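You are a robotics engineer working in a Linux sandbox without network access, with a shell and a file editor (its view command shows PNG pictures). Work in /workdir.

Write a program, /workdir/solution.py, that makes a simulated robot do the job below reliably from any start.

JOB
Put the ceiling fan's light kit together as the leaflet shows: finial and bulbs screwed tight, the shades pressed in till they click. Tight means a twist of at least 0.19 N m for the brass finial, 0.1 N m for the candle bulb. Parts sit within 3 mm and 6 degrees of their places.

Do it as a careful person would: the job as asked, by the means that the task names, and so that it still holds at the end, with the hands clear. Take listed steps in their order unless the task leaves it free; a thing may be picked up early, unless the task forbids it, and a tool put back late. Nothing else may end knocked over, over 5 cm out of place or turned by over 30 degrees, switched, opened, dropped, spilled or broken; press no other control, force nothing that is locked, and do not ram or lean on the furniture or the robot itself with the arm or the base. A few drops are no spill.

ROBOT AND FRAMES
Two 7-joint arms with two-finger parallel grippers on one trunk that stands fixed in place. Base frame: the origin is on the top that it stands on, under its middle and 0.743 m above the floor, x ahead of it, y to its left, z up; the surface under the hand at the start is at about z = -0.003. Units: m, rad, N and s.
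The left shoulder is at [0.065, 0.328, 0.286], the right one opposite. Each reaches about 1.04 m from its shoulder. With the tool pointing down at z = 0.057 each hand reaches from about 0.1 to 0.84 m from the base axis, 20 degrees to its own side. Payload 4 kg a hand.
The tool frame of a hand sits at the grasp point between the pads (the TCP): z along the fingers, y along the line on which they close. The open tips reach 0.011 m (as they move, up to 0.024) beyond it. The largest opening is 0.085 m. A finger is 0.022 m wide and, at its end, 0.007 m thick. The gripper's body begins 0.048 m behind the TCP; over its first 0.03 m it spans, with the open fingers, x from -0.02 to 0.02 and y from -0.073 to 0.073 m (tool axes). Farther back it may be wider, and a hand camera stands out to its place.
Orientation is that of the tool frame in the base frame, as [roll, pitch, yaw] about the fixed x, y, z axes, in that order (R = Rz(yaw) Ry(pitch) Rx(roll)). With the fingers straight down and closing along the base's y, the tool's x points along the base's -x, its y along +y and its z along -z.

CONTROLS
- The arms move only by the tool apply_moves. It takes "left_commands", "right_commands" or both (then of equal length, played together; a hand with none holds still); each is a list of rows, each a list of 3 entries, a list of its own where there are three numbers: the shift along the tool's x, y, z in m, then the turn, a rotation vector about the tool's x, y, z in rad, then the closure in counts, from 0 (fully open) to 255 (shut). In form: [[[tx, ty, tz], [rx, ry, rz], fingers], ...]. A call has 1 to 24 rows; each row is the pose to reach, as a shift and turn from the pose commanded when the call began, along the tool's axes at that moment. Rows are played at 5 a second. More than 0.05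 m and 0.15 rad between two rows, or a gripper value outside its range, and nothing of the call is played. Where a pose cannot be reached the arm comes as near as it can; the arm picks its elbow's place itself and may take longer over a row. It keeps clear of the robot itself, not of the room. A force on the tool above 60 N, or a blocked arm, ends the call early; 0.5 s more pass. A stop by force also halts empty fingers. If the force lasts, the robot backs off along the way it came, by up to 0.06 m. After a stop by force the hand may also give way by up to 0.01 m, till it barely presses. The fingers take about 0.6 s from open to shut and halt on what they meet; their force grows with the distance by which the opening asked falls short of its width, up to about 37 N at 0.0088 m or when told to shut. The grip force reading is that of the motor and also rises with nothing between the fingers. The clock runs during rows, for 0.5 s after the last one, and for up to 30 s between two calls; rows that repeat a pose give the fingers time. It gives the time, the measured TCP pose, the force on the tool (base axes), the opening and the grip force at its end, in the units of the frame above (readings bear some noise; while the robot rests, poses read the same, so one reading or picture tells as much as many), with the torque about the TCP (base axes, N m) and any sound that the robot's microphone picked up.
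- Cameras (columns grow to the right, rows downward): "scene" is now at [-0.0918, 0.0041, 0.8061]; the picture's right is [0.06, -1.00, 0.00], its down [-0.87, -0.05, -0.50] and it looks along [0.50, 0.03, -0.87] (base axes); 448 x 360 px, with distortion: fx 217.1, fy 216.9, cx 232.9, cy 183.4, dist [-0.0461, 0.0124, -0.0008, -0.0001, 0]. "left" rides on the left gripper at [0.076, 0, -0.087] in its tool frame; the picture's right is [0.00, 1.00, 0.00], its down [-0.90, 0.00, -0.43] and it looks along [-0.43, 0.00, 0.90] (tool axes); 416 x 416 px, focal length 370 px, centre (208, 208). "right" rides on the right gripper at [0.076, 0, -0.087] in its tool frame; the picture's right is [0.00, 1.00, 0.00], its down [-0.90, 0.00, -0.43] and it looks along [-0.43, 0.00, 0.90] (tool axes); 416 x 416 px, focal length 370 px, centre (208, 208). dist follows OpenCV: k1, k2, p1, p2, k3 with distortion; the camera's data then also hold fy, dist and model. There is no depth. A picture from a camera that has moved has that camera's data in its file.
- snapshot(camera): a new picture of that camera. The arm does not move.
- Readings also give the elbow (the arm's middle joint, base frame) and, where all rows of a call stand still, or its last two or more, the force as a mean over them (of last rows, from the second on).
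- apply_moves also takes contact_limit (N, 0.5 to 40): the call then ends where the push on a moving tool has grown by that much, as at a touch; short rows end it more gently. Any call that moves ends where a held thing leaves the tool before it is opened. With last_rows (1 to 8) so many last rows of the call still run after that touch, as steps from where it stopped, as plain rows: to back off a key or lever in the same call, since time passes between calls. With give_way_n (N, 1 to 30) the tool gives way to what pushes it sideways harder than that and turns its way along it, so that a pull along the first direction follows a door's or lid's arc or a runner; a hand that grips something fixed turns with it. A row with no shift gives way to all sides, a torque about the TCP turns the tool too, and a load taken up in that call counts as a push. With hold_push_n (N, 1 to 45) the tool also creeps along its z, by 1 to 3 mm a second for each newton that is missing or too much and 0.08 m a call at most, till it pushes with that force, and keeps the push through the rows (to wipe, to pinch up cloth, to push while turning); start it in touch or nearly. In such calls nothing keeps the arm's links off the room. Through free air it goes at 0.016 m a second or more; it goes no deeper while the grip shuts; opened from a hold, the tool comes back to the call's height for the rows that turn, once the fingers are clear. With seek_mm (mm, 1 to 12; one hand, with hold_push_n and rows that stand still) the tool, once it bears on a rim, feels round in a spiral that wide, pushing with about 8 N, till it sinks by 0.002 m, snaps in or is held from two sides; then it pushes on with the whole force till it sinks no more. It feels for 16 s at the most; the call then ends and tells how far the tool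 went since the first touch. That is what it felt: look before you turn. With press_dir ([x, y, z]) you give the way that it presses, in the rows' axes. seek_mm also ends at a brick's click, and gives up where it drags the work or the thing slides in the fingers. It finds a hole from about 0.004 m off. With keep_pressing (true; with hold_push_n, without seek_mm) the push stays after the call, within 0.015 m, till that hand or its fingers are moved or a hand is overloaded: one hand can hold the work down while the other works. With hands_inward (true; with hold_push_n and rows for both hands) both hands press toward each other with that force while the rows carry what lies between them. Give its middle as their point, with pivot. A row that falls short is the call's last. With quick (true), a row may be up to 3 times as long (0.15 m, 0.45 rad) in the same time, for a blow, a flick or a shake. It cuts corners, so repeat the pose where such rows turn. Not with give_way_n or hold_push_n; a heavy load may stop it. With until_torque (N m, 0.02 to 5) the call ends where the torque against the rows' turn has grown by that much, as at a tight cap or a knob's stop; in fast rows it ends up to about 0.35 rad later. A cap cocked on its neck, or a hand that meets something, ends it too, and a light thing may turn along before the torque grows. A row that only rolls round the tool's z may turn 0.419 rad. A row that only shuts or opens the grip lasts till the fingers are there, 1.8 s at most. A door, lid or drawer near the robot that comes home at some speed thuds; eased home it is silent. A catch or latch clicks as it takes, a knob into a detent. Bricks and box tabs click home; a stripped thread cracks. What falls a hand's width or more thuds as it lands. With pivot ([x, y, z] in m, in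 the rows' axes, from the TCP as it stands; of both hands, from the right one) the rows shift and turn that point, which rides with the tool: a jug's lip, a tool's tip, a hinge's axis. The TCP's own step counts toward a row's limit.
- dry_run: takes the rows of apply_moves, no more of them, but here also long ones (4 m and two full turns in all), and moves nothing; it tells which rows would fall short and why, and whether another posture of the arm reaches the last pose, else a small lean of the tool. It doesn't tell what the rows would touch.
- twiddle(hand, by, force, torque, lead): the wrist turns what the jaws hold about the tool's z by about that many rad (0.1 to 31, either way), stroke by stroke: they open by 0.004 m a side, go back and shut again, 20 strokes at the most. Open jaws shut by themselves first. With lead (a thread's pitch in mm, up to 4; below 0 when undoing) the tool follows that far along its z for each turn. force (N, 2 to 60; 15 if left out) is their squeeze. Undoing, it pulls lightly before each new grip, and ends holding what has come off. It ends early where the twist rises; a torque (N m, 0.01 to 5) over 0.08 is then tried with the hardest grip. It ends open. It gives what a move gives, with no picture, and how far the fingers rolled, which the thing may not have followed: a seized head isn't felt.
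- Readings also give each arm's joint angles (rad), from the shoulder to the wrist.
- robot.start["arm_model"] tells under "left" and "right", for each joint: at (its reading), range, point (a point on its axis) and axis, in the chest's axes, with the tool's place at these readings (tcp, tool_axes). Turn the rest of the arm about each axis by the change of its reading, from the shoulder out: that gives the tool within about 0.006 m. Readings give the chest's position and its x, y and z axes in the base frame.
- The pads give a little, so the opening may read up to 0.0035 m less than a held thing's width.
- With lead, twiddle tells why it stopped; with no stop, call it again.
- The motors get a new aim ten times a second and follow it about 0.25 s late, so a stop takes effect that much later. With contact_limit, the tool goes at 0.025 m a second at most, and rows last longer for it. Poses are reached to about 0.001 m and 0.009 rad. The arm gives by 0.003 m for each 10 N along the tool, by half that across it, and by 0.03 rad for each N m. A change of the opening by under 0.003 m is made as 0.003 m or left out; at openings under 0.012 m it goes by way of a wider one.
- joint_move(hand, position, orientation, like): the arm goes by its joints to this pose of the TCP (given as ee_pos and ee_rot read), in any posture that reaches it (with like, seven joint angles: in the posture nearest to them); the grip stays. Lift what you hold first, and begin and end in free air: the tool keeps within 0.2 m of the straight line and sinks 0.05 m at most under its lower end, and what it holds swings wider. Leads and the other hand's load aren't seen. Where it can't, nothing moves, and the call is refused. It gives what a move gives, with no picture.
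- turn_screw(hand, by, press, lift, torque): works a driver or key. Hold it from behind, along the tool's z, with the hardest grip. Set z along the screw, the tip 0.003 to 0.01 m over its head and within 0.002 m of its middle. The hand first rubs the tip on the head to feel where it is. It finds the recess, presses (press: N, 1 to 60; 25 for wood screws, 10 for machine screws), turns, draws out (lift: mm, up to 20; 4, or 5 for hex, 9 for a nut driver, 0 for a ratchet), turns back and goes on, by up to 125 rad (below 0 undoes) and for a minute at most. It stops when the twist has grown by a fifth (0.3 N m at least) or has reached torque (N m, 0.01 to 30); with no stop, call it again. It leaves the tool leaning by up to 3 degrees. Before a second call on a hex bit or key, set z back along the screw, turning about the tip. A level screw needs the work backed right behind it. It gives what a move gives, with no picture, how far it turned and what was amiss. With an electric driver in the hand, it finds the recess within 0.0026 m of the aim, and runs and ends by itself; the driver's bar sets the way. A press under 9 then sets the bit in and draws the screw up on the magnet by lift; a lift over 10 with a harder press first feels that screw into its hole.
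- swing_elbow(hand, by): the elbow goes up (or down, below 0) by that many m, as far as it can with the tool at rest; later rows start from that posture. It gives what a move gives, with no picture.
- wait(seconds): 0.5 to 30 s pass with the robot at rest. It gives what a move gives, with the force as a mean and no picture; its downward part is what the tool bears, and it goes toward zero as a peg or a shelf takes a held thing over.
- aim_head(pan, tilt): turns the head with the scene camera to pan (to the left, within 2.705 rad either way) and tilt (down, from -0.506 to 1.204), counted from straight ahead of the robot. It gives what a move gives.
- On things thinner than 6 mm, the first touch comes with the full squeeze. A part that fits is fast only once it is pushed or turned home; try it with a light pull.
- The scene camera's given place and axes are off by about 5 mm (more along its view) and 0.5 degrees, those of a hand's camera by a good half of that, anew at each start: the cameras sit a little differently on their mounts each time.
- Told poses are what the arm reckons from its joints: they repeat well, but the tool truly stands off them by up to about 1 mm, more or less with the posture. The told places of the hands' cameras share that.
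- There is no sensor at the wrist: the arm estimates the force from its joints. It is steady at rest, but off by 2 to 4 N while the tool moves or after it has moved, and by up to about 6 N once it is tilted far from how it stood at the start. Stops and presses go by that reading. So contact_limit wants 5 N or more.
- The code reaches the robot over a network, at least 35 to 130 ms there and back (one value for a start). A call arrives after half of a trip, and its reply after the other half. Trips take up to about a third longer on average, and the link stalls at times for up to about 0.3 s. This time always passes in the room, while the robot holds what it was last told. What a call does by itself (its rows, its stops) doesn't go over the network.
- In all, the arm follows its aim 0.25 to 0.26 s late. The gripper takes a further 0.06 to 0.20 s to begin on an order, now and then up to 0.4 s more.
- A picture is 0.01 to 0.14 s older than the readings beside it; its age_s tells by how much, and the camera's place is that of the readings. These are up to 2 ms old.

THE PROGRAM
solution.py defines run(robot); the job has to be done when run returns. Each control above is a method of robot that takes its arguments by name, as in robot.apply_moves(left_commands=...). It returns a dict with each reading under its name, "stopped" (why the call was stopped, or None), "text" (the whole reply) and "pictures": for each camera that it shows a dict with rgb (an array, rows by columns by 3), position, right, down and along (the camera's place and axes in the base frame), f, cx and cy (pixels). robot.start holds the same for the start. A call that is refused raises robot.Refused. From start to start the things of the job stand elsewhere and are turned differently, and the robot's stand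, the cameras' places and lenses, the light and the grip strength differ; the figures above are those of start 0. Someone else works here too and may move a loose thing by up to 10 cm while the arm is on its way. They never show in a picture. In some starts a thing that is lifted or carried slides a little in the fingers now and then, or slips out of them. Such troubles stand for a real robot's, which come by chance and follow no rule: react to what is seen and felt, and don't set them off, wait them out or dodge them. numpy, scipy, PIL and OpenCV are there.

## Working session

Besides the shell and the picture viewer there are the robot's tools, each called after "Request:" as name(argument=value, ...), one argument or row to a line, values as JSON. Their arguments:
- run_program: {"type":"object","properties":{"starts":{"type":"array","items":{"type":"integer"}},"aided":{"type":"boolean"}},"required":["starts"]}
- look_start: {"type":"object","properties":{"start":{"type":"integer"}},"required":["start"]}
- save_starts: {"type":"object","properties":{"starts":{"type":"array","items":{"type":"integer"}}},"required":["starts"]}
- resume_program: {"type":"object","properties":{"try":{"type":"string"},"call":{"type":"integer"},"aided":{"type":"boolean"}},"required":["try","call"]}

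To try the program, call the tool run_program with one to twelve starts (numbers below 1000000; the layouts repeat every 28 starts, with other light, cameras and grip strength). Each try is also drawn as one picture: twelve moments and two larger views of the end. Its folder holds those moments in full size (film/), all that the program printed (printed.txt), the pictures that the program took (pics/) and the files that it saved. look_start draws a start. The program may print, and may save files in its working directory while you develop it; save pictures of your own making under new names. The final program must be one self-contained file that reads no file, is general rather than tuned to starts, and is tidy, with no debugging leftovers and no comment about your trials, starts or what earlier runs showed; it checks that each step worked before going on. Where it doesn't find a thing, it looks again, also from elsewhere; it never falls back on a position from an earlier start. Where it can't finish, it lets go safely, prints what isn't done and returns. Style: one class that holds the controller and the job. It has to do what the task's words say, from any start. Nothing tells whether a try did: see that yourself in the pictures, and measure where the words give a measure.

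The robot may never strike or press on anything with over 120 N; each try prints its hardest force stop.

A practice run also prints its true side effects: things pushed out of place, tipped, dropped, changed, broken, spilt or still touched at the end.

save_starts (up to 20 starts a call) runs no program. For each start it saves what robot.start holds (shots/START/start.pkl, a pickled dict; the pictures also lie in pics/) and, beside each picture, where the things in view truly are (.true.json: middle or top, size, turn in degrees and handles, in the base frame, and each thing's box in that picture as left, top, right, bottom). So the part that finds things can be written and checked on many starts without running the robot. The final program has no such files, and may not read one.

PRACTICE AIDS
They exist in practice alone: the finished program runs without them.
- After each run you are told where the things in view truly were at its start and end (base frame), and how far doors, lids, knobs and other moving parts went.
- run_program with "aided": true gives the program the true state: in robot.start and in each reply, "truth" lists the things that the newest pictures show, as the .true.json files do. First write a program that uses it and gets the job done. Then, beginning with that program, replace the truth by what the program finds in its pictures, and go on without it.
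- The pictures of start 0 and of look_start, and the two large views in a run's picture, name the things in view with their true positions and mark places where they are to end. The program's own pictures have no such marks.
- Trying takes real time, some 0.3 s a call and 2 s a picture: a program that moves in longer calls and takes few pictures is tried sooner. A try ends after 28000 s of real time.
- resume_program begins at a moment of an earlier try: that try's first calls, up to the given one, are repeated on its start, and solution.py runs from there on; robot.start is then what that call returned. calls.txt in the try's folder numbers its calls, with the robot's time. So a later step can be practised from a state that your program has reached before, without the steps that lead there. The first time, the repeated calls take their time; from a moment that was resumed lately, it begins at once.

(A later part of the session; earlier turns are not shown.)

Request:
run_program(
  starts=[28,1,57,2,31,4,33,6,36,37,12,41],
  aided=true,
)

```text
start 28: the program ran to its end; ended at 1716 s after 677 calls; force stops 0; side effects: none; picture: runs/044_start28/film.png
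truly, at the start (base frame, m): fan light fitter middle [0.435, 0.011, 0.037], turned 92.0 degrees; brass centre cover middle [0.293, 0.255, 0.013], turned 175.0 degrees; brass finial middle [0.166, 0.295, 0.009], turned 106.0 degrees; candle bulb middle [0.205, 0.163, 0.017], turned 116.0 degrees; candle bulb middle [0.189, 0.021, 0.012], turned 24.0 degrees; candle bulb middle [0.22, 0.2, 0.044], turned 175.0 degrees; candle bulb middle [0.251, 0.126, 0.018], turned -44.0 degrees; amber tulip shade middle [0.866, 0.186, 0.042], turned 103.0 degrees; amber tulip shade middle [0.721, 0.211, 0.042], turned 172.0 degrees; amber tulip shade middle [0.838, 0.039, 0.042], turned 129.0 degrees; amber tulip shade middle [0.705, 0.094, 0.042], turned 172.0 degrees; fan light leaflet middle [0.412, -0.238, 0.13], turned 175.0 degrees; bulb board middle [0.252, 0.183, 0.008], turned 175.0 degrees
truly, at the end (base frame, m): fan light fitter middle [0.43, 0.015, 0.037], turned 86.0 degrees; brass centre cover middle [0.429, 0.015, 0.053], turned 138.0 degrees; brass finial middle [0.43, 0.015, 0.08], turned -50.0 degrees; candle bulb middle [0.363, -0.042, 0.084], turned 139.0 degrees; candle bulb middle [0.487, -0.052, 0.084], turned -102.0 degrees; candle bulb middle [0.497, 0.073, 0.084], turned -122.0 degrees; candle bulb middle [0.372, 0.082, 0.084], turned 170.0 degrees; amber tulip shade middle [0.487, -0.052, 0.076], turned 121.0 degrees; amber tulip shade middle [0.497, 0.073, 0.076], turned -24.0 degrees; amber tulip shade middle [0.363, -0.042, 0.076], turned -36.0 degrees; amber tulip shade middle [0.372, 0.082, 0.076], turned -65.0 degrees; keep carton short first flap middle [0.397, -0.547, 0.153], turned to 182.5 degrees (shut 0.0, open 190.0); keep carton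 long front flap middle [0.223, -0.738, 0.203], turned to 132.6 degrees (shut 0.0, open 190.0)
truly, parts that move: keep carton short first flap turns from 0 (shut) to 190 (open) degrees: 182.5 at the start, 182.5 to 182.5 on the way, 182.5 at the end; keep carton long front flap turns from 0 (shut) to 190 (open) degrees: 132.6 at the start, 132.6 to 132.6 on the way, 132.6 at the end
The light kit is put together.
t 1716.0 cpu 149 calls 674 pics 137 undone []

start 1: the program ran to its end; ended at 1709 s after 684 calls; force stops 0; side effects: none; picture: runs/044_start1/film.png
truly, at the start (base frame, m): fan light fitter middle [0.464, 0.133, 0.039], turned -30.0 degrees; brass centre cover middle [0.249, 0.296, 0.013], turned -175.0 degrees; brass finial middle [0.088, 0.245, 0.008], turned -172.0 degrees; candle bulb middle [0.182, 0.277, 0.018], turned -64.0 degrees; candle bulb middle [0.273, 0.106, 0.018], turned 144.0 degrees; candle bulb middle [0.179, 0.222, 0.047], turned -175.0 degrees; candle bulb middle [0.148, 0.101, 0.018], turned 64.0 degrees; amber tulip shade middle [0.851, 0.328, 0.044], turned 145.0 degrees; amber tulip shade middle [0.684, 0.323, 0.044], turned -70.0 degrees; amber tulip shade middle [0.693, 0.048, 0.039], turned -27.0 degrees; amber tulip shade middle [0.713, 0.191, 0.044], turned 98.0 degrees; fan light leaflet middle [0.392, -0.174, 0.128], turned -170.0 degrees; bulb board middle [0.218, 0.21, 0.006], turned -175.0 degrees
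truly, at the end (base frame, m): fan light fitter middle [0.457, 0.136, 0.039], turned -39.0 degrees; brass centre cover middle [0.457, 0.137, 0.056], turned 146.0 degrees; brass finial middle [0.457, 0.136, 0.086], turned -27.0 degrees; candle bulb middle [0.468, 0.039, 0.091], turned -127.0 degrees; candle bulb middle [0.36, 0.126, 0.091], turned 82.0 degrees; candle bulb middle [0.554, 0.147, 0.091], turned -123.0 degrees; candle bulb middle [0.447, 0.233, 0.091], turned -26.0 degrees; amber tulip shade middle [0.36, 0.126, 0.082], turned -8.0 degrees; amber tulip shade middle [0.468, 0.039, 0.082], turned 62.0 degrees; amber tulip shade middle [0.554, 0.147, 0.082], turned -73.0 degrees; amber tulip shade middle [0.447, 0.233, 0.082], turned -11.0 degrees; keep carton short first flap middle [0.483, -0.479, 0.189], turned to 155.6 degrees (shut 0.0, open 190.0); keep carton long front flap middle [0.335, -0.704, 0.213], turned to 133.2 degrees (shut 0.0, open 190.0)
truly, parts that move: keep carton short first flap turns from 0 (shut) to 190 (open) degrees: 155.6 at the start, 155.6 to 155.6 on the way, 155.6 at the end; keep carton long front flap turns from 0 (shut) to 190 (open) degrees: 133.2 at the start, 133.2 to 133.2 on the way, 133.2 at the end; keep carton long rear flap turns from 0 (shut) to 190 (open) degrees: 177.7 at the start, 177.7 to 177.7 on the way, 177.7 at the end
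The light kit is put together.
t 1709.4 cpu 140 calls 683 pics 136 undone []

start 57: the program ran to its end; ended at 1721 s after 699 calls; force stops 0; side effects: none; picture: runs/044_start57/film.png
truly, at the start (base frame, m): fan light fitter middle [0.464, 0.133, 0.039], turned -30.0 degrees; brass centre cover middle [0.249, 0.295, 0.013], turned -175.0 degrees; brass finial middle [0.064, 0.241, 0.008], turned 9.0 degrees; candle bulb middle [0.182, 0.277, 0.018], turned -65.0 degrees; candle bulb middle [0.273, 0.106, 0.018], turned 144.0 degrees; candle bulb middle [0.179, 0.222, 0.047], turned -175.0 degrees; candle bulb middle [0.148, 0.101, 0.018], turned 64.0 degrees; amber tulip shade middle [0.852, 0.328, 0.044], turned 145.0 degrees; amber tulip shade middle [0.684, 0.323, 0.044], turned -70.0 degrees; amber tulip shade middle [0.693, 0.048, 0.039], turned -27.0 degrees; amber tulip shade middle [0.713, 0.191, 0.044], turned 98.0 degrees; fan light leaflet middle [0.392, -0.174, 0.128], turned -170.0 degrees
truly, at the end (base frame, m): fan light fitter middle [0.457, 0.133, 0.039], turned -34.0 degrees; brass centre cover middle [0.457, 0.133, 0.056], turned 153.0 degrees; brass finial middle [0.457, 0.133, 0.086], turned -147.0 degrees; candle bulb middle [0.476, 0.037, 0.091], turned -128.0 degrees; candle bulb middle [0.439, 0.229, 0.091], turned -58.0 degrees; candle bulb middle [0.553, 0.151, 0.091], turned -115.0 degrees; candle bulb middle [0.361, 0.114, 0.091], turned -89.0 degrees; amber tulip shade middle [0.361, 0.114, 0.082], turned -126.0 degrees; amber tulip shade middle [0.439, 0.229, 0.082], turned 22.0 degrees; amber tulip shade middle [0.476, 0.037, 0.082], turned 3.0 degrees; amber tulip shade middle [0.553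, 0.151, 0.082], turned 145.0 degrees; keep carton short first flap middle [0.483, -0.48, 0.189], turned to 155.6 degrees (shut 0.0, open 190.0); keep carton long front flap middle [0.334, -0.704, 0.213], turned to 133.2 degrees (shut 0.0, open 190.0)
truly, parts that move: keep carton short first flap turns from 0 (shut) to 190 (open) degrees: 155.6 at the start, 155.6 to 155.6 on the way, 155.6 at the end; keep carton long front flap turns from 0 (shut) to 190 (open) degrees: 133.2 at the start, 133.2 to 133.2 on the way, 133.2 at the end; keep carton long rear flap turns from 0 (shut) to 190 (open) degrees: 177.7 at the start, 177.7 to 177.7 on the way, 177.7 at the end
The light kit is put together.
t 1721.2 cpu 161 calls 696 pics 141 undone []

start 2: the program ran to its end; ended at 1788 s after 700 calls; force stops 0; side effects: none; picture: runs/044_start2/film.png
truly, at the start (base frame, m): fan light fitter middle [0.506, 0.117, 0.041], turned -163.0 degrees; brass centre cover middle [0.297, 0.327, 0.015], turned -177.0 degrees; brass finial middle [0.17, 0.324, 0.016], turned 137.0 degrees; candle bulb middle [0.282, 0.226, 0.02], turned 114.0 degrees; candle bulb middle [0.313, 0.121, 0.02], turned 9.0 degrees; candle bulb middle [0.235, 0.314, 0.02], turned -48.0 degrees; candle bulb middle [0.189, 0.158, 0.02], turned 167.0 degrees; amber tulip shade middle [0.852, 0.353, 0.047], turned 173.0 degrees; amber tulip shade middle [0.718, 0.301, 0.047], turned -175.0 degrees; amber tulip shade middle [0.86, 0.181, 0.047], turned -175.0 degrees; amber tulip shade middle [0.739, 0.125, 0.047], turned -174.0 degrees; fan light leaflet middle [0.62, -0.144, 0.131], turned -179.0 degrees; bulb board middle [0.265, 0.243, 0.009], turned -177.0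 degrees
truly, at the end (base frame, m): fan light fitter middle [0.502, 0.12, 0.041], turned -168.0 degrees; brass centre cover middle [0.502, 0.12, 0.058], turned 153.0 degrees; brass finial middle [0.502, 0.12, 0.088], turned -79.0 degrees; candle bulb middle [0.449, 0.039, 0.093], turned 84.0 degrees; candle bulb middle [0.583, 0.067, 0.093], turned 72.0 degrees; candle bulb middle [0.421, 0.172, 0.093], turned 164.0 degrees; candle bulb middle [0.554, 0.2, 0.093], turned 38.0 degrees; amber tulip shade middle [0.421, 0.172, 0.084], turned 36.0 degrees; amber tulip shade middle [0.583, 0.067, 0.084], turned 138.0 degrees; amber tulip shade middle [0.449, 0.039, 0.084], turned 37.0 degrees; amber tulip shade middle [0.554, 0.2, 0.084], turned -129.0 degrees; keep carton long front flap middle [0.325, -0.679, 0.197], turned to 143.6 degrees (shut 0.0, open 190.0); keep carton short first flap middle [0.485, -0.467, 0.152], turned to 185.8 degrees (shut 0.0, open 190.0)
truly, parts that move: keep carton short first flap turns from 0 (shut) to 190 (open) degrees: 185.8 at the start, 185.8 to 185.8 on the way, 185.8 at the end; keep carton long front flap turns from 0 (shut) to 190 (open) degrees: 143.6 at the start, 143.6 to 143.6 on the way, 143.6 at the end; keep carton long rear flap turns from 0 (shut) to 190 (open) degrees: 183.2 at the start, 183.2 to 183.2 on the way, 183.2 at the end
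The light kit is put together.
t 1787.7 cpu 163 calls 696 pics 137 undone []

start 31: the program ran to its end; ended at 1706 s after 677 calls; force stops 0; side effects: none; picture: runs/044_start31/film.png
truly, at the start (base frame, m): fan light fitter middle [0.467, 0.048, 0.039], turned -155.0 degrees; brass centre cover middle [0.282, 0.291, 0.015], turned 180.0 degrees; brass finial middle [0.199, 0.291, 0.021], turned 180.0 degrees; candle bulb middle [0.281, 0.226, 0.047], turned 180.0 degrees; candle bulb middle [0.143, 0.09, 0.014], turned 100.0 degrees; candle bulb middle [0.147, 0.237, 0.014], turned -149.0 degrees; candle bulb middle [0.226, 0.111, 0.019], turned 51.0 degrees; amber tulip shade middle [0.894, 0.22, 0.045], turned -124.0 degrees; amber tulip shade middle [0.753, 0.205, 0.045], turned 103.0 degrees; amber tulip shade middle [0.814, 0.054, 0.045], turned 166.0 degrees; amber tulip shade middle [0.69, 0.069, 0.045], turned -141.0 degrees; fan light leaflet middle [0.542, -0.239, 0.131], turned 162.0 degrees; bulb board middle [0.246, 0.212, 0.009], turned 180.0 degrees; shade board middle [0.766, 0.133, 0.001], turned 166.0 degrees
truly, at the end (base frame, m): fan light fitter middle [0.462, 0.055, 0.039], turned -157.0 degrees; brass centre cover middle [0.463, 0.055, 0.056], turned 164.0 degrees; brass finial middle [0.462, 0.055, 0.084], turned 95.0 degrees; candle bulb middle [0.497, 0.141, 0.089], turned 29.0 degrees; candle bulb middle [0.376, 0.09, 0.089], turned -34.0 degrees; candle bulb middle [0.548, 0.021, 0.089], turned -115.0 degrees; candle bulb middle [0.427, -0.031, 0.089], turned 10.0 degrees; amber tulip shade middle [0.427, -0.031, 0.081], turned 133.0 degrees; amber tulip shade middle [0.548, 0.021, 0.081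], turned 116.0 degrees; amber tulip shade middle [0.376, 0.09, 0.081], turned -75.0 degrees; amber tulip shade middle [0.497, 0.141, 0.081], turned 131.0 degrees; keep carton short first flap middle [0.372, -0.517, 0.185], turned to 166.2 degrees (shut 0.0, open 190.0); keep carton long front flap middle [0.16, -0.715, 0.191], turned to 165.7 degrees (shut 0.0, open 190.0); keep carton long rear flap middle [0.535, -0.759, 0.168], turned to 186.4 degrees (shut 0.0, open 190.0)
truly, parts that move: keep carton short first flap turns from 0 (shut) to 190 (open) degrees: 166.2 at the start, 166.2 to 166.2 on the way, 166.2 at the end; keep carton long front flap turns from 0 (shut) to 190 (open) degrees: 165.7 at the start, 165.7 to 165.7 on the way, 165.7 at the end; keep carton long rear flap turns from 0 (shut) to 190 (open) degrees: 186.4 at the start, 186.4 to 186.4 on the way, 186.4 at the end
The light kit is put together.
t 1706.3 cpu 147 calls 676 pics 131 undone []

start 4: the program ran to its end; ended at 1841 s after 713 calls; force stops 0; side effects: none; picture: runs/044_start4/film.png
truly, at the start (base frame, m): fan light fitter middle [0.424, 0.008, 0.038], turned -177.0 degrees; brass centre cover middle [0.277, 0.243, 0.014], turned 176.0 degrees; brass finial middle [0.171, 0.236, 0.016], turned -6.0 degrees; candle bulb middle [0.216, 0.151, 0.019], turned 15.0 degrees; candle bulb middle [0.235, 0.094, 0.019], turned 89.0 degrees; candle bulb middle [0.073, 0.238, 0.013], turned 129.0 degrees; candle bulb middle [0.161, 0.07, 0.019], turned 87.0 degrees; amber tulip shade middle [0.874, 0.203, 0.044], turned -126.0 degrees; amber tulip shade middle [0.71, 0.208, 0.044], turned 131.0 degrees; amber tulip shade middle [0.807, 0.055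, 0.044], turned 173.0 degrees; amber tulip shade middle [0.697, -0.077, 0.038], turned -68.0 degrees; fan light leaflet middle [0.372, -0.243, 0.131], turned 171.0 degrees; bulb board middle [0.237, 0.17, 0.009], turned 176.0 degrees; shade board middle [0.752, 0.124, 0.001], turned 173.0 degrees
truly, at the end (base frame, m): fan light fitter middle [0.423, 0.014, 0.038], turned 179.0 degrees; brass centre cover middle [0.424, 0.014, 0.054], turned 158.0 degrees; brass finial middle [0.423, 0.014, 0.081], turned -94.0 degrees; candle bulb middle [0.361, 0.078, 0.086], turned -119.0 degrees; candle bulb middle [0.485, -0.051, 0.086], turned -20.0 degrees; candle bulb middle [0.359, -0.049, 0.086], turned -11.0 degrees; candle bulb middle [0.487, 0.076, 0.086], turned -179.0 degrees; amber tulip shade middle [0.361, 0.078, 0.078], turned 56.0 degrees; amber tulip shade middle [0.487, 0.076, 0.078], turned 178.0 degrees; amber tulip shade middle [0.485, -0.051, 0.078], turned -125.0 degrees; amber tulip shade middle [0.359, -0.049, 0.078], turned -158.0 degrees; keep carton short first flap middle [0.36, -0.557, 0.172], turned to 160.5 degrees (shut 0.0, open 190.0); keep carton long rear flap middle [0.499, -0.772, 0.186], turned to 150.1 degrees (shut 0.0, open 190.0)
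truly, parts that move: keep carton long front flap turns from 0 (shut) to 190 (open) degrees: 150.1 at the start, 150.1 to 150.1 on the way, 150.1 at the end; keep carton short first flap turns from 0 (shut) to 190 (open) degrees: 160.5 at the start, 160.5 to 160.5 on the way, 160.5 at the end; keep carton long rear flap turns from 0 (shut) to 190 (open) degrees: 150.1 at the start, 150.1 to 150.1 on the way, 150.1 at the end
The light kit is put together.
t 1841.3 cpu 175 calls 712 pics 148 undone []

start 33: the program ran to its end; ended at 1629 s after 679 calls; force stops 0; side effects: none; picture: runs/044_start33/film.png
truly, at the start (base frame, m): fan light fitter middle [0.465, 0.08, 0.041], turned -176.0 degrees; brass centre cover middle [0.304, 0.282, 0.016], turned 174.0 degrees; brass finial middle [0.192, 0.302, 0.018], turned -85.0 degrees; candle bulb middle [0.301, 0.179, 0.021], turned 56.0 degrees; candle bulb middle [0.264, 0.097, 0.021], turned -136.0 degrees; candle bulb middle [0.166, 0.195, 0.018], turned 176.0 degrees; candle bulb middle [0.172, 0.099, 0.021], turned 75.0 degrees; amber tulip shade middle [0.879, 0.247, 0.047], turned 60.0 degrees; amber tulip shade middle [0.728, 0.241, 0.047], turned -48.0 degrees; amber tulip shade middle [0.847, 0.067, 0.047], turned -59.0 degrees; amber tulip shade middle [0.712, 0.102, 0.047], turned 174.0 degrees; fan light leaflet middle [0.407, -0.225, 0.132], turned -178.0 degrees; bulb board middle [0.26, 0.206, 0.01], turned 174.0 degrees
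truly, at the end (base frame, m): fan light fitter middle [0.465, 0.083, 0.041], turned -180.0 degrees; brass centre cover middle [0.465, 0.084, 0.058], turned 157.0 degrees; brass finial middle [0.465, 0.083, 0.087], turned -149.0 degrees; candle bulb middle [0.398, 0.15, 0.092], turned 140.0 degrees; candle bulb middle [0.532, 0.017, 0.092], turned 160.0 degrees; candle bulb middle [0.399, 0.016, 0.092], turned -87.0 degrees; candle bulb middle [0.531, 0.15, 0.092], turned -76.0 degrees; amber tulip shade middle [0.398, 0.15, 0.084], turned -166.0 degrees; amber tulip shade middle [0.532, 0.017, 0.084], turned -108.0 degrees; amber tulip shade middle [0.399, 0.016, 0.084], turned 45.0 degrees; amber tulip shade middle [0.531, 0.15, 0.084], turned 114.0 degrees; keep carton short first flap middle [0.398, -0.546, 0.205], turned to 128.8 degrees (shut 0.0, open 190.0); keep carton long front flap middle [0.208, -0.713, 0.181], turned to 162.5 degrees (shut 0.0, open 190.0); keep carton long rear flap middle [0.548, -0.746, 0.193], turned to 150.1 degrees (shut 0.0, open 190.0)
truly, parts that move: keep carton short first flap turns from 0 (shut) to 190 (open) degrees: 128.8 at the start, 128.8 to 128.8 on the way, 128.8 at the end; keep carton long rear flap turns from 0 (shut) to 190 (open) degrees: 150.1 at the start, 150.1 to 150.1 on the way, 150.1 at the end; keep carton long front flap turns from 0 (shut) to 190 (open) degrees: 162.5 at the start, 162.5 to 162.5 on the way, 162.5 at the end
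The light kit is put together.
t 1628.7 cpu 137 calls 670 pics 136 undone []

start 6: the program ran to its end; ended at 2017 s after 808 calls; force stops 0; side effects: none; picture: runs/044_start6/film.png
truly, at the start (base frame, m): fan light fitter middle [0.486, 0.102, 0.034], turned 85.0 degrees; brass centre cover middle [0.321, 0.3, 0.009], turned -180.0 degrees; brass finial middle [0.192, 0.254, 0.006], turned 136.0 degrees; candle bulb middle [0.324, 0.203, 0.013], turned 81.0 degrees; candle bulb middle [0.277, 0.11, 0.014], turned -157.0 degrees; candle bulb middle [0.271, 0.193, 0.014], turned 56.0 degrees; candle bulb middle [0.218, 0.102, 0.013], turned 132.0 degrees; amber tulip shade middle [0.923, 0.321, 0.04], turned -78.0 degrees; amber tulip shade middle [0.731, 0.292, 0.04], turned 176.0 degrees; amber tulip shade middle [0.868, 0.118, 0.04], turned 169.0 degrees; amber tulip shade middle [0.722, 0.162, 0.04], turned 176.0 degrees; fan light leaflet middle [0.503, -0.171, 0.125], turned 165.0 degrees; bulb board middle [0.286, 0.221, 0.003], turned -180.0 degrees
truly, at the end (base frame, m): fan light fitter middle [0.483, 0.105, 0.034], turned 82.0 degrees; candle bulb middle [0.308, 0.177, 0.013], turned 90.0 degrees; candle bulb middle [0.557, 0.161, 0.083], turned 155.0 degrees; candle bulb middle [0.427, 0.179, 0.083], turned -45.0 degrees; amber tulip shade middle [0.731, 0.292, 0.04], turned 176.0 degrees; amber tulip shade middle [0.722, 0.162, 0.04], turned 176.0 degrees; bulb board middle [0.273, 0.195, 0.003], turned 174.0 degrees; keep carton short first flap middle [0.502, -0.513, 0.182], turned to 139.0 degrees (shut 0.0, open 190.0); keep carton long front flap middle [0.342, -0.699, 0.177], turned to 150.1 degrees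 (shut 0.0, open 190.0); fan light leaflet middle [0.503, -0.171, 0.125], turned 165.0 degrees
truly, parts that move: keep carton short first flap turns from 0 (shut) to 190 (open) degrees: 139 at the start, 139 to 139 on the way, 139 at the end; keep carton long front flap turns from 0 (shut) to 190 (open) degrees: 150.1 at the start, 150.1 to 150.1 on the way, 150.1 at the end; keep carton long rear flap turns from 0 (shut) to 190 (open) degrees: 154.2 at the start, 154.2 to 154.2 on the way, 154.2 at the end
Setback: the fingers did not get round the bulb.
Setback: the fingers did not get round the bulb.
Setback: the fingers did not get round the bulb.
Setback: the fingers did not get round the bulb.
Setback: the fingers did not get round the bulb.
Setback: the fingers did not get round the bulb.
Setback: the fingers did not get round the bulb.
Setback: the fingers did not get round the bulb.
Setback: the fingers did not get round the bulb.
Setback: the fingers did not get round the bulb.
Setback: the fingers did not get round the bulb.
Setback: the fingers did not get round the bulb.
Setback: the fingers did not get round the bulb.
stopped early
t 2016.5 cpu 151 calls 807 pics 169 undone ['bulb', 'shade', 'shade', 'shade', 'shade']

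start 36: the program ran to its end; ended at 1802 s after 703 calls; force stops 0; side effects: none; picture: runs/044_start36/film.png
truly, at the start (base frame, m): fan light fitter middle [0.484, 0.023, 0.039], turned -106.0 degrees; brass centre cover middle [0.289, 0.262, 0.013], turned 175.0 degrees; brass finial middle [0.205, 0.269, 0.02], turned 175.0 degrees; candle bulb middle [0.284, 0.197, 0.047], turned 175.0 degrees; candle bulb middle [0.192, 0.094, 0.018], turned -51.0 degrees; candle bulb middle [0.171, 0.227, 0.018], turned 89.0 degrees; candle bulb middle [0.267, 0.062, 0.018], turned 5.0 degrees; amber tulip shade middle [0.87, 0.211, 0.045], turned 82.0 degrees; amber tulip shade middle [0.698, 0.229, 0.045], turned -45.0 degrees; amber tulip shade middle [0.811, 0.088, 0.045], turned -6.0 degrees; amber tulip shade middle [0.72, -0.036, 0.039], turned -97.0 degrees; fan light leaflet middle [0.548, -0.252, 0.129], turned -174.0 degrees; bulb board middle [0.246, 0.185, 0.007], turned 175.0 degrees; shade board middle [0.764, 0.141, -0.001], turned 175.0 degrees
truly, at the end (base frame, m): fan light fitter middle [0.484, 0.021, 0.039], turned -115.0 degrees; brass centre cover middle [0.484, 0.02, 0.056], turned 137.0 degrees; brass finial middle [0.484, 0.021, 0.084], turned -179.0 degrees; candle bulb middle [0.573, 0.053, 0.089], turned 31.0 degrees; candle bulb middle [0.517, -0.068, 0.089], turned -113.0 degrees; candle bulb middle [0.451, 0.109, 0.09], turned -136.0 degrees; candle bulb middle [0.395, -0.012, 0.089], turned 164.0 degrees; amber tulip shade middle [0.517, -0.068, 0.081], turned -40.0 degrees; amber tulip shade middle [0.573, 0.053, 0.081], turned -91.0 degrees; amber tulip shade middle [0.451, 0.109, 0.081], turned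 -173.0 degrees; amber tulip shade middle [0.395, -0.012, 0.081], turned 172.0 degrees; keep carton short first flap middle [0.393, -0.568, 0.194], turned to 132.8 degrees (shut 0.0, open 190.0); keep carton long front flap middle [0.207, -0.735, 0.163], turned to 173.5 degrees (shut 0.0, open 190.0); keep carton long rear flap middle [0.541, -0.764, 0.185], turned to 150.1 degrees (shut 0.0, open 190.0)
truly, parts that move: keep carton long front flap turns from 0 (shut) to 190 (open) degrees: 173.5 at the start, 173.5 to 173.5 on the way, 173.5 at the end; keep carton long rear flap turns from 0 (shut) to 190 (open) degrees: 150.1 at the start, 150.1 to 150.1 on the way, 150.1 at the end; keep carton short first flap turns from 0 (shut) to 190 (open) degrees: 132.8 at the start, 132.8 to 132.8 on the way, 132.8 at the end
The light kit is put together.
t 1801.7 cpu 199 calls 703 pics 153 undone []

start 37: the program ran to its end; ended at 1724 s after 693 calls; force stops 0; side effects: none; picture: runs/044_start37/film.png
truly, at the start (base frame, m): fan light fitter middle [0.482, 0.105, 0.033], turned -110.0 degrees; brass centre cover middle [0.274, 0.312, 0.008], turned 180.0 degrees; brass finial middle [0.2, 0.312, 0.009], turned 35.0 degrees; candle bulb middle [0.273, 0.246, 0.041], turned 180.0 degrees; candle bulb middle [0.229, 0.116, 0.013], turned 139.0 degrees; candle bulb middle [0.11, 0.224, 0.007], turned -174.0 degrees; candle bulb middle [0.019, 0.135, 0.006], turned -157.0 degrees; amber tulip shade middle [0.883, 0.252, 0.039], turned -2.0 degrees; amber tulip shade middle [0.691, 0.283, 0.039], turned 179.0 degrees; amber tulip shade middle [0.703, 0.035, 0.033], turned -85.0 degrees; amber tulip shade middle [0.765, 0.146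, 0.039], turned -176.0 degrees; fan light leaflet middle [0.464, -0.202, 0.123], turned -179.0 degrees; bulb board middle [0.237, 0.231, 0.002], turned 180.0 degrees
truly, at the end (base frame, m): fan light fitter middle [0.481, 0.106, 0.033], turned -113.0 degrees; brass centre cover middle [0.482, 0.106, 0.05], turned 161.0 degrees; brass finial middle [0.481, 0.106, 0.079], turned 38.0 degrees; candle bulb middle [0.569, 0.141, 0.084], turned -152.0 degrees; candle bulb middle [0.445, 0.194, 0.084], turned -180.0 degrees; candle bulb middle [0.392, 0.07, 0.084], turned 20.0 degrees; candle bulb middle [0.516, 0.017, 0.084], turned -75.0 degrees; amber tulip shade middle [0.392, 0.07, 0.076], turned -165.0 degrees; amber tulip shade middle [0.516, 0.017, 0.076], turned 104.0 degrees; amber tulip shade middle [0.445, 0.194, 0.076], turned 19.0 degrees; amber tulip shade middle [0.569, 0.141, 0.076], turned 107.0 degrees; keep carton short first flap middle [0.433, -0.492, 0.209], turned to 135.6 degrees (shut 0.0, open 190.0); keep carton long front flap middle [0.239, -0.695, 0.18], turned to 170.1 degrees (shut 0.0, open 190.0); keep carton long rear flap middle [0.602, -0.701, 0.214], turned to 134.7 degrees (shut 0.0, open 190.0)
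truly, parts that move: keep carton short first flap turns from 0 (shut) to 190 (open) degrees: 135.6 at the start, 135.6 to 135.6 on the way, 135.6 at the end; keep carton long rear flap turns from 0 (shut) to 190 (open) degrees: 134.7 at the start, 134.7 to 134.7 on the way, 134.7 at the end; keep carton long front flap turns from 0 (shut) to 190 (open) degrees: 170.1 at the start, 170.1 to 170.1 on the way, 170.1 at the end
The light kit is put together.
t 1724.3 cpu 154 calls 690 pics 138 undone []

start 12: the program ran to its end; ended at 1616 s after 659 calls; force stops 0; side effects: none; picture: runs/044_start12/film.png
truly, at the start (base frame, m): fan light fitter middle [0.531, 0.192, 0.038], turned -55.0 degrees; brass centre cover middle [0.297, 0.357, 0.014], turned -174.0 degrees; brass finial middle [0.225, 0.339, 0.015], turned -11.0 degrees; candle bulb middle [0.318, 0.256, 0.018], turned 74.0 degrees; candle bulb middle [0.39, 0.171, 0.012], turned -6.0 degrees; candle bulb middle [0.214, 0.252, 0.018], turned 86.0 degrees; candle bulb middle [0.2, 0.185, 0.018], turned 103.0 degrees; amber tulip shade middle [0.872, 0.41, 0.045], turned 66.0 degrees; amber tulip shade middle [0.725, 0.374, 0.045], turned -173.0 degrees; amber tulip shade middle [0.88, 0.25, 0.045], turned -175.0 degrees; amber tulip shade middle [0.793, 0.117, 0.031], turned 20.0 degrees; fan light leaflet middle [0.533, -0.08, 0.13], turned -169.0 degrees; bulb board middle [0.27, 0.275, 0.008], turned -174.0 degrees
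truly, at the end (base frame, m): fan light fitter middle [0.526, 0.194, 0.038], turned -57.0 degrees; brass centre cover middle [0.527, 0.194, 0.055], turned 152.0 degrees; brass finial middle [0.526, 0.194, 0.083], turned -31.0 degrees; candle bulb middle [0.616, 0.175, 0.088], turned 27.0 degrees; candle bulb middle [0.506, 0.104, 0.088], turned -130.0 degrees; candle bulb middle [0.436, 0.214, 0.088], turned -144.0 degrees; candle bulb middle [0.545, 0.284, 0.088], turned 101.0 degrees; amber tulip shade middle [0.506, 0.104, 0.079], turned -85.0 degrees; amber tulip shade middle [0.545, 0.284, 0.079], turned 126.0 degrees; amber tulip shade middle [0.616, 0.175, 0.079], turned -90.0 degrees; amber tulip shade middle [0.436, 0.214, 0.079], turned 90.0 degrees; keep carton long front flap middle [0.423, -0.649, 0.184], turned to 157.1 degrees (shut 0.0, open 190.0); keep carton short first flap middle [0.569, -0.424, 0.167], turned to 169.5 degrees (shut 0.0, open 190.0)
truly, parts that move: keep carton long front flap turns from 0 (shut) to 190 (open) degrees: 157.1 at the start, 157.1 to 157.1 on the way, 157.1 at the end; keep carton short first flap turns from 0 (shut) to 190 (open) degrees: 169.5 at the start, 169.5 to 169.5 on the way, 169.5 at the end; keep carton long rear flap turns from 0 (shut) to 190 (open) degrees: 174.7 at the start, 174.7 to 174.7 on the way, 174.7 at the end
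The light kit is put together.
t 1616.5 cpu 144 calls 657 pics 134 undone []

start 41: the program ran to its end; ended at 1641 s after 652 calls; force stops 0; side effects: none; picture: runs/044_start41/film.png
truly, at the start (base frame, m): fan light fitter middle [0.497, 0.0, 0.037], turned 89.0 degrees; brass centre cover middle [0.277, 0.288, 0.011], turned 176.0 degrees; brass finial middle [0.188, 0.294, 0.018], turned 176.0 degrees; candle bulb middle [0.272, 0.219, 0.046], turned 176.0 degrees; candle bulb middle [0.197, 0.114, 0.016], turned 54.0 degrees; candle bulb middle [0.213, 0.189, 0.016], turned 76.0 degrees; candle bulb middle [0.149, 0.154, 0.016], turned -75.0 degrees; amber tulip shade middle [0.85, 0.21, 0.043], turned -19.0 degrees; amber tulip shade middle [0.685, 0.233, 0.043], turned 176.0 degrees; amber tulip shade middle [0.807, 0.09, 0.043], turned 176.0 degrees; amber tulip shade middle [0.684, 0.12, 0.043], turned 92.0 degrees; fan light leaflet middle [0.405, -0.236, 0.125], turned 170.0 degrees; bulb board middle [0.233, 0.206, 0.005], turned 176.0 degrees
truly, at the end (base frame, m): fan light fitter middle [0.49, 0.008, 0.037], turned 85.0 degrees; brass centre cover middle [0.49, 0.007, 0.055], turned 129.0 degrees; brass finial middle [0.49, 0.008, 0.086], turned -15.0 degrees; candle bulb middle [0.566, 0.072, 0.091], turned -22.0 degrees; candle bulb middle [0.426, 0.084, 0.091], turned 129.0 degrees; candle bulb middle [0.555, -0.069, 0.091], turned 172.0 degrees; candle bulb middle [0.414, -0.057, 0.091], turned 163.0 degrees; amber tulip shade middle [0.414, -0.057, 0.082], turned 175.0 degrees; amber tulip shade middle [0.566, 0.072, 0.082], turned 146.0 degrees; amber tulip shade middle [0.426, 0.084, 0.082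], turned -62.0 degrees; amber tulip shade middle [0.555, -0.069, 0.082], turned 64.0 degrees; keep carton short first flap middle [0.38, -0.544, 0.169], turned to 152.3 degrees (shut 0.0, open 190.0); keep carton long front flap middle [0.209, -0.719, 0.178], turned to 145.9 degrees (shut 0.0, open 190.0); keep carton long rear flap middle [0.523, -0.744, 0.175], turned to 150.1 degrees (shut 0.0, open 190.0)
truly, parts that move: keep carton short first flap turns from 0 (shut) to 190 (open) degrees: 152.3 at the start, 152.3 to 152.3 on the way, 152.3 at the end; keep carton long rear flap turns from 0 (shut) to 190 (open) degrees: 150.1 at the start, 150.1 to 150.1 on the way, 150.1 at the end; keep carton long front flap turns from 0 (shut) to 190 (open) degrees: 145.9 at the start, 145.9 to 145.9 on the way, 145.9 at the end
The light kit is put together.
t 1641.2 cpu 155 calls 651 pics 133 undone []
```

```bash
cd /workdir && grep -n "did not get round\|STEP" runs/044_start6/trace.txt | head -40; cat tmp/t.sh; cat tmp/sv.py
```

```text
59: 143.0    42 STEP at call 41 scale 0.980 table -0.0072
93: 182.9    44 STEP at call 58 scale 0.980 table -0.0072
150: 248.8    49 STEP at call 90 scale 0.980 table -0.0072
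151: 248.8    49 STEP at call 90 scale 0.980 table -0.0072
186: 301.2    50 STEP at call 111 scale 0.980 table -0.0072
220: 336.4    51 STEP at call 130 scale 0.980 table -0.0072
276: 393.2    56 STEP at call 161 scale 0.980 table -0.0072
342: 549.7    59 STEP at call 215 scale 0.980 table -0.0072
401: 616.7    66 STEP at call 244 scale 0.980 table -0.0072
448: 707.6    68 STEP at call 280 scale 0.980 table -0.0072
511: 781.1    74 STEP at call 315 scale 0.980 table -0.0072
558: 875.8    77 STEP at call 351 scale 0.980 table -0.0072
585: 900.8    79  !fetch RuntimeError('the fingers did not get round the bulb')
601: 926.8    80 STEP at call 374 scale 0.980 table -0.0072
664:1002.0    87 STEP at call 408 scale 0.980 table -0.0072
710:1085.7    89 STEP at call 443 scale 0.980 table -0.0072
740:1133.9    91  !fetch RuntimeError('the fingers did not get round the bulb')
754:1164.8    91 STEP at call 468 scale 0.980 table -0.0072
791:1225.2    96  !fetch RuntimeError('the fingers did not get round the bulb')
806:1243.5    97 STEP at call 499 scale 0.980 table -0.0072
840:1294.6   102  !fetch RuntimeError('the fingers did not get round the bulb')
855:1315.3   103 STEP at call 527 scale 0.980 table -0.0072
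893:1381.4   107  !fetch RuntimeError('the fingers did not get round the bulb')
910:1411.0   108 STEP at call 562 scale 0.980 table -0.0072
943:1467.3   113  !fetch RuntimeError('the fingers did not get round the bulb')
956:1484.7   114 STEP at call 589 scale 0.980 table -0.0072
997:1535.2   119  !fetch RuntimeError('the fingers did not get round the bulb')
1014:1563.0   119 STEP at call 625 scale 0.980 table -0.0072
1049:1619.8   124  !fetch RuntimeError('the fingers did not get round the bulb')
1063:1641.7   125 STEP at call 654 scale 0.980 table -0.0072
1096:1696.1   130  !fetch RuntimeError('the fingers did not get round the bulb')
1113:1720.1   130 STEP at call 684 scale 0.980 table -0.0072
1149:1771.6   135  !fetch RuntimeError('the fingers did not get round the bulb')
1163:1798.0   136 STEP at call 715 scale 0.980 table -0.0072
1202:1858.1   140  !fetch RuntimeError('the fingers did not get round the bulb')
1218:1883.2   141 STEP at call 750 scale 0.980 table -0.0072
1256:1932.7   146  !fetch RuntimeError('the fingers did not get round the bulb')
1273:1964.2   147 STEP at call 784 scale 0.980 table -0.0072
1310:2016.5   151  !fetch RuntimeError('the fingers did not get round the bulb')
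#!/bin/bash
# t.sh RUN START FROM_T TO_T [grep -v pattern] : compact trace between two robot times
f=$(printf '/workdir/runs/%03d_start%s/trace.txt' $1 $2)
awk -v a=$3 -v b=$4 '$1>=a && $1<=b' $f | grep -v "${5:-#[0-9]* joint}" | sed 's/stopped in row/row/; s/; the commanded.*one *//; s/; the commanded.*//; s/  */ /g' | cut -c1-${W:-190}
# sv.py RUN START cols zoom n1 n2 ... : views with the beliefs held at the NEXT snapshot (suffix 'b' = before, 'r' = raw)
exec(open('/workdir/dev/off.py').read())
S=stream(rundir(sys.argv[1],sys.argv[2])+'/views.pkl'); ims=[]
for a in sys.argv[5:]:
    n=int(a.rstrip('br')); v=view(S[n]); k=revive(S[n if a[-1]=='b' else min(n+1,len(S)-1)]); k.now=S[n]['state'][1]
    T=[] if a[-1]=='r' else [t for t in k.things() if t.kind not in('mast','column')]+[k.load(h) for h in HANDS if k.held[h]]
    ims.append(draw(k,v,T,float(sys.argv[4]),label=f'v{n} {v.hand}'))
cv2.imwrite('/workdir/tmp/v.png',mont(ims,int(sys.argv[3])))
```

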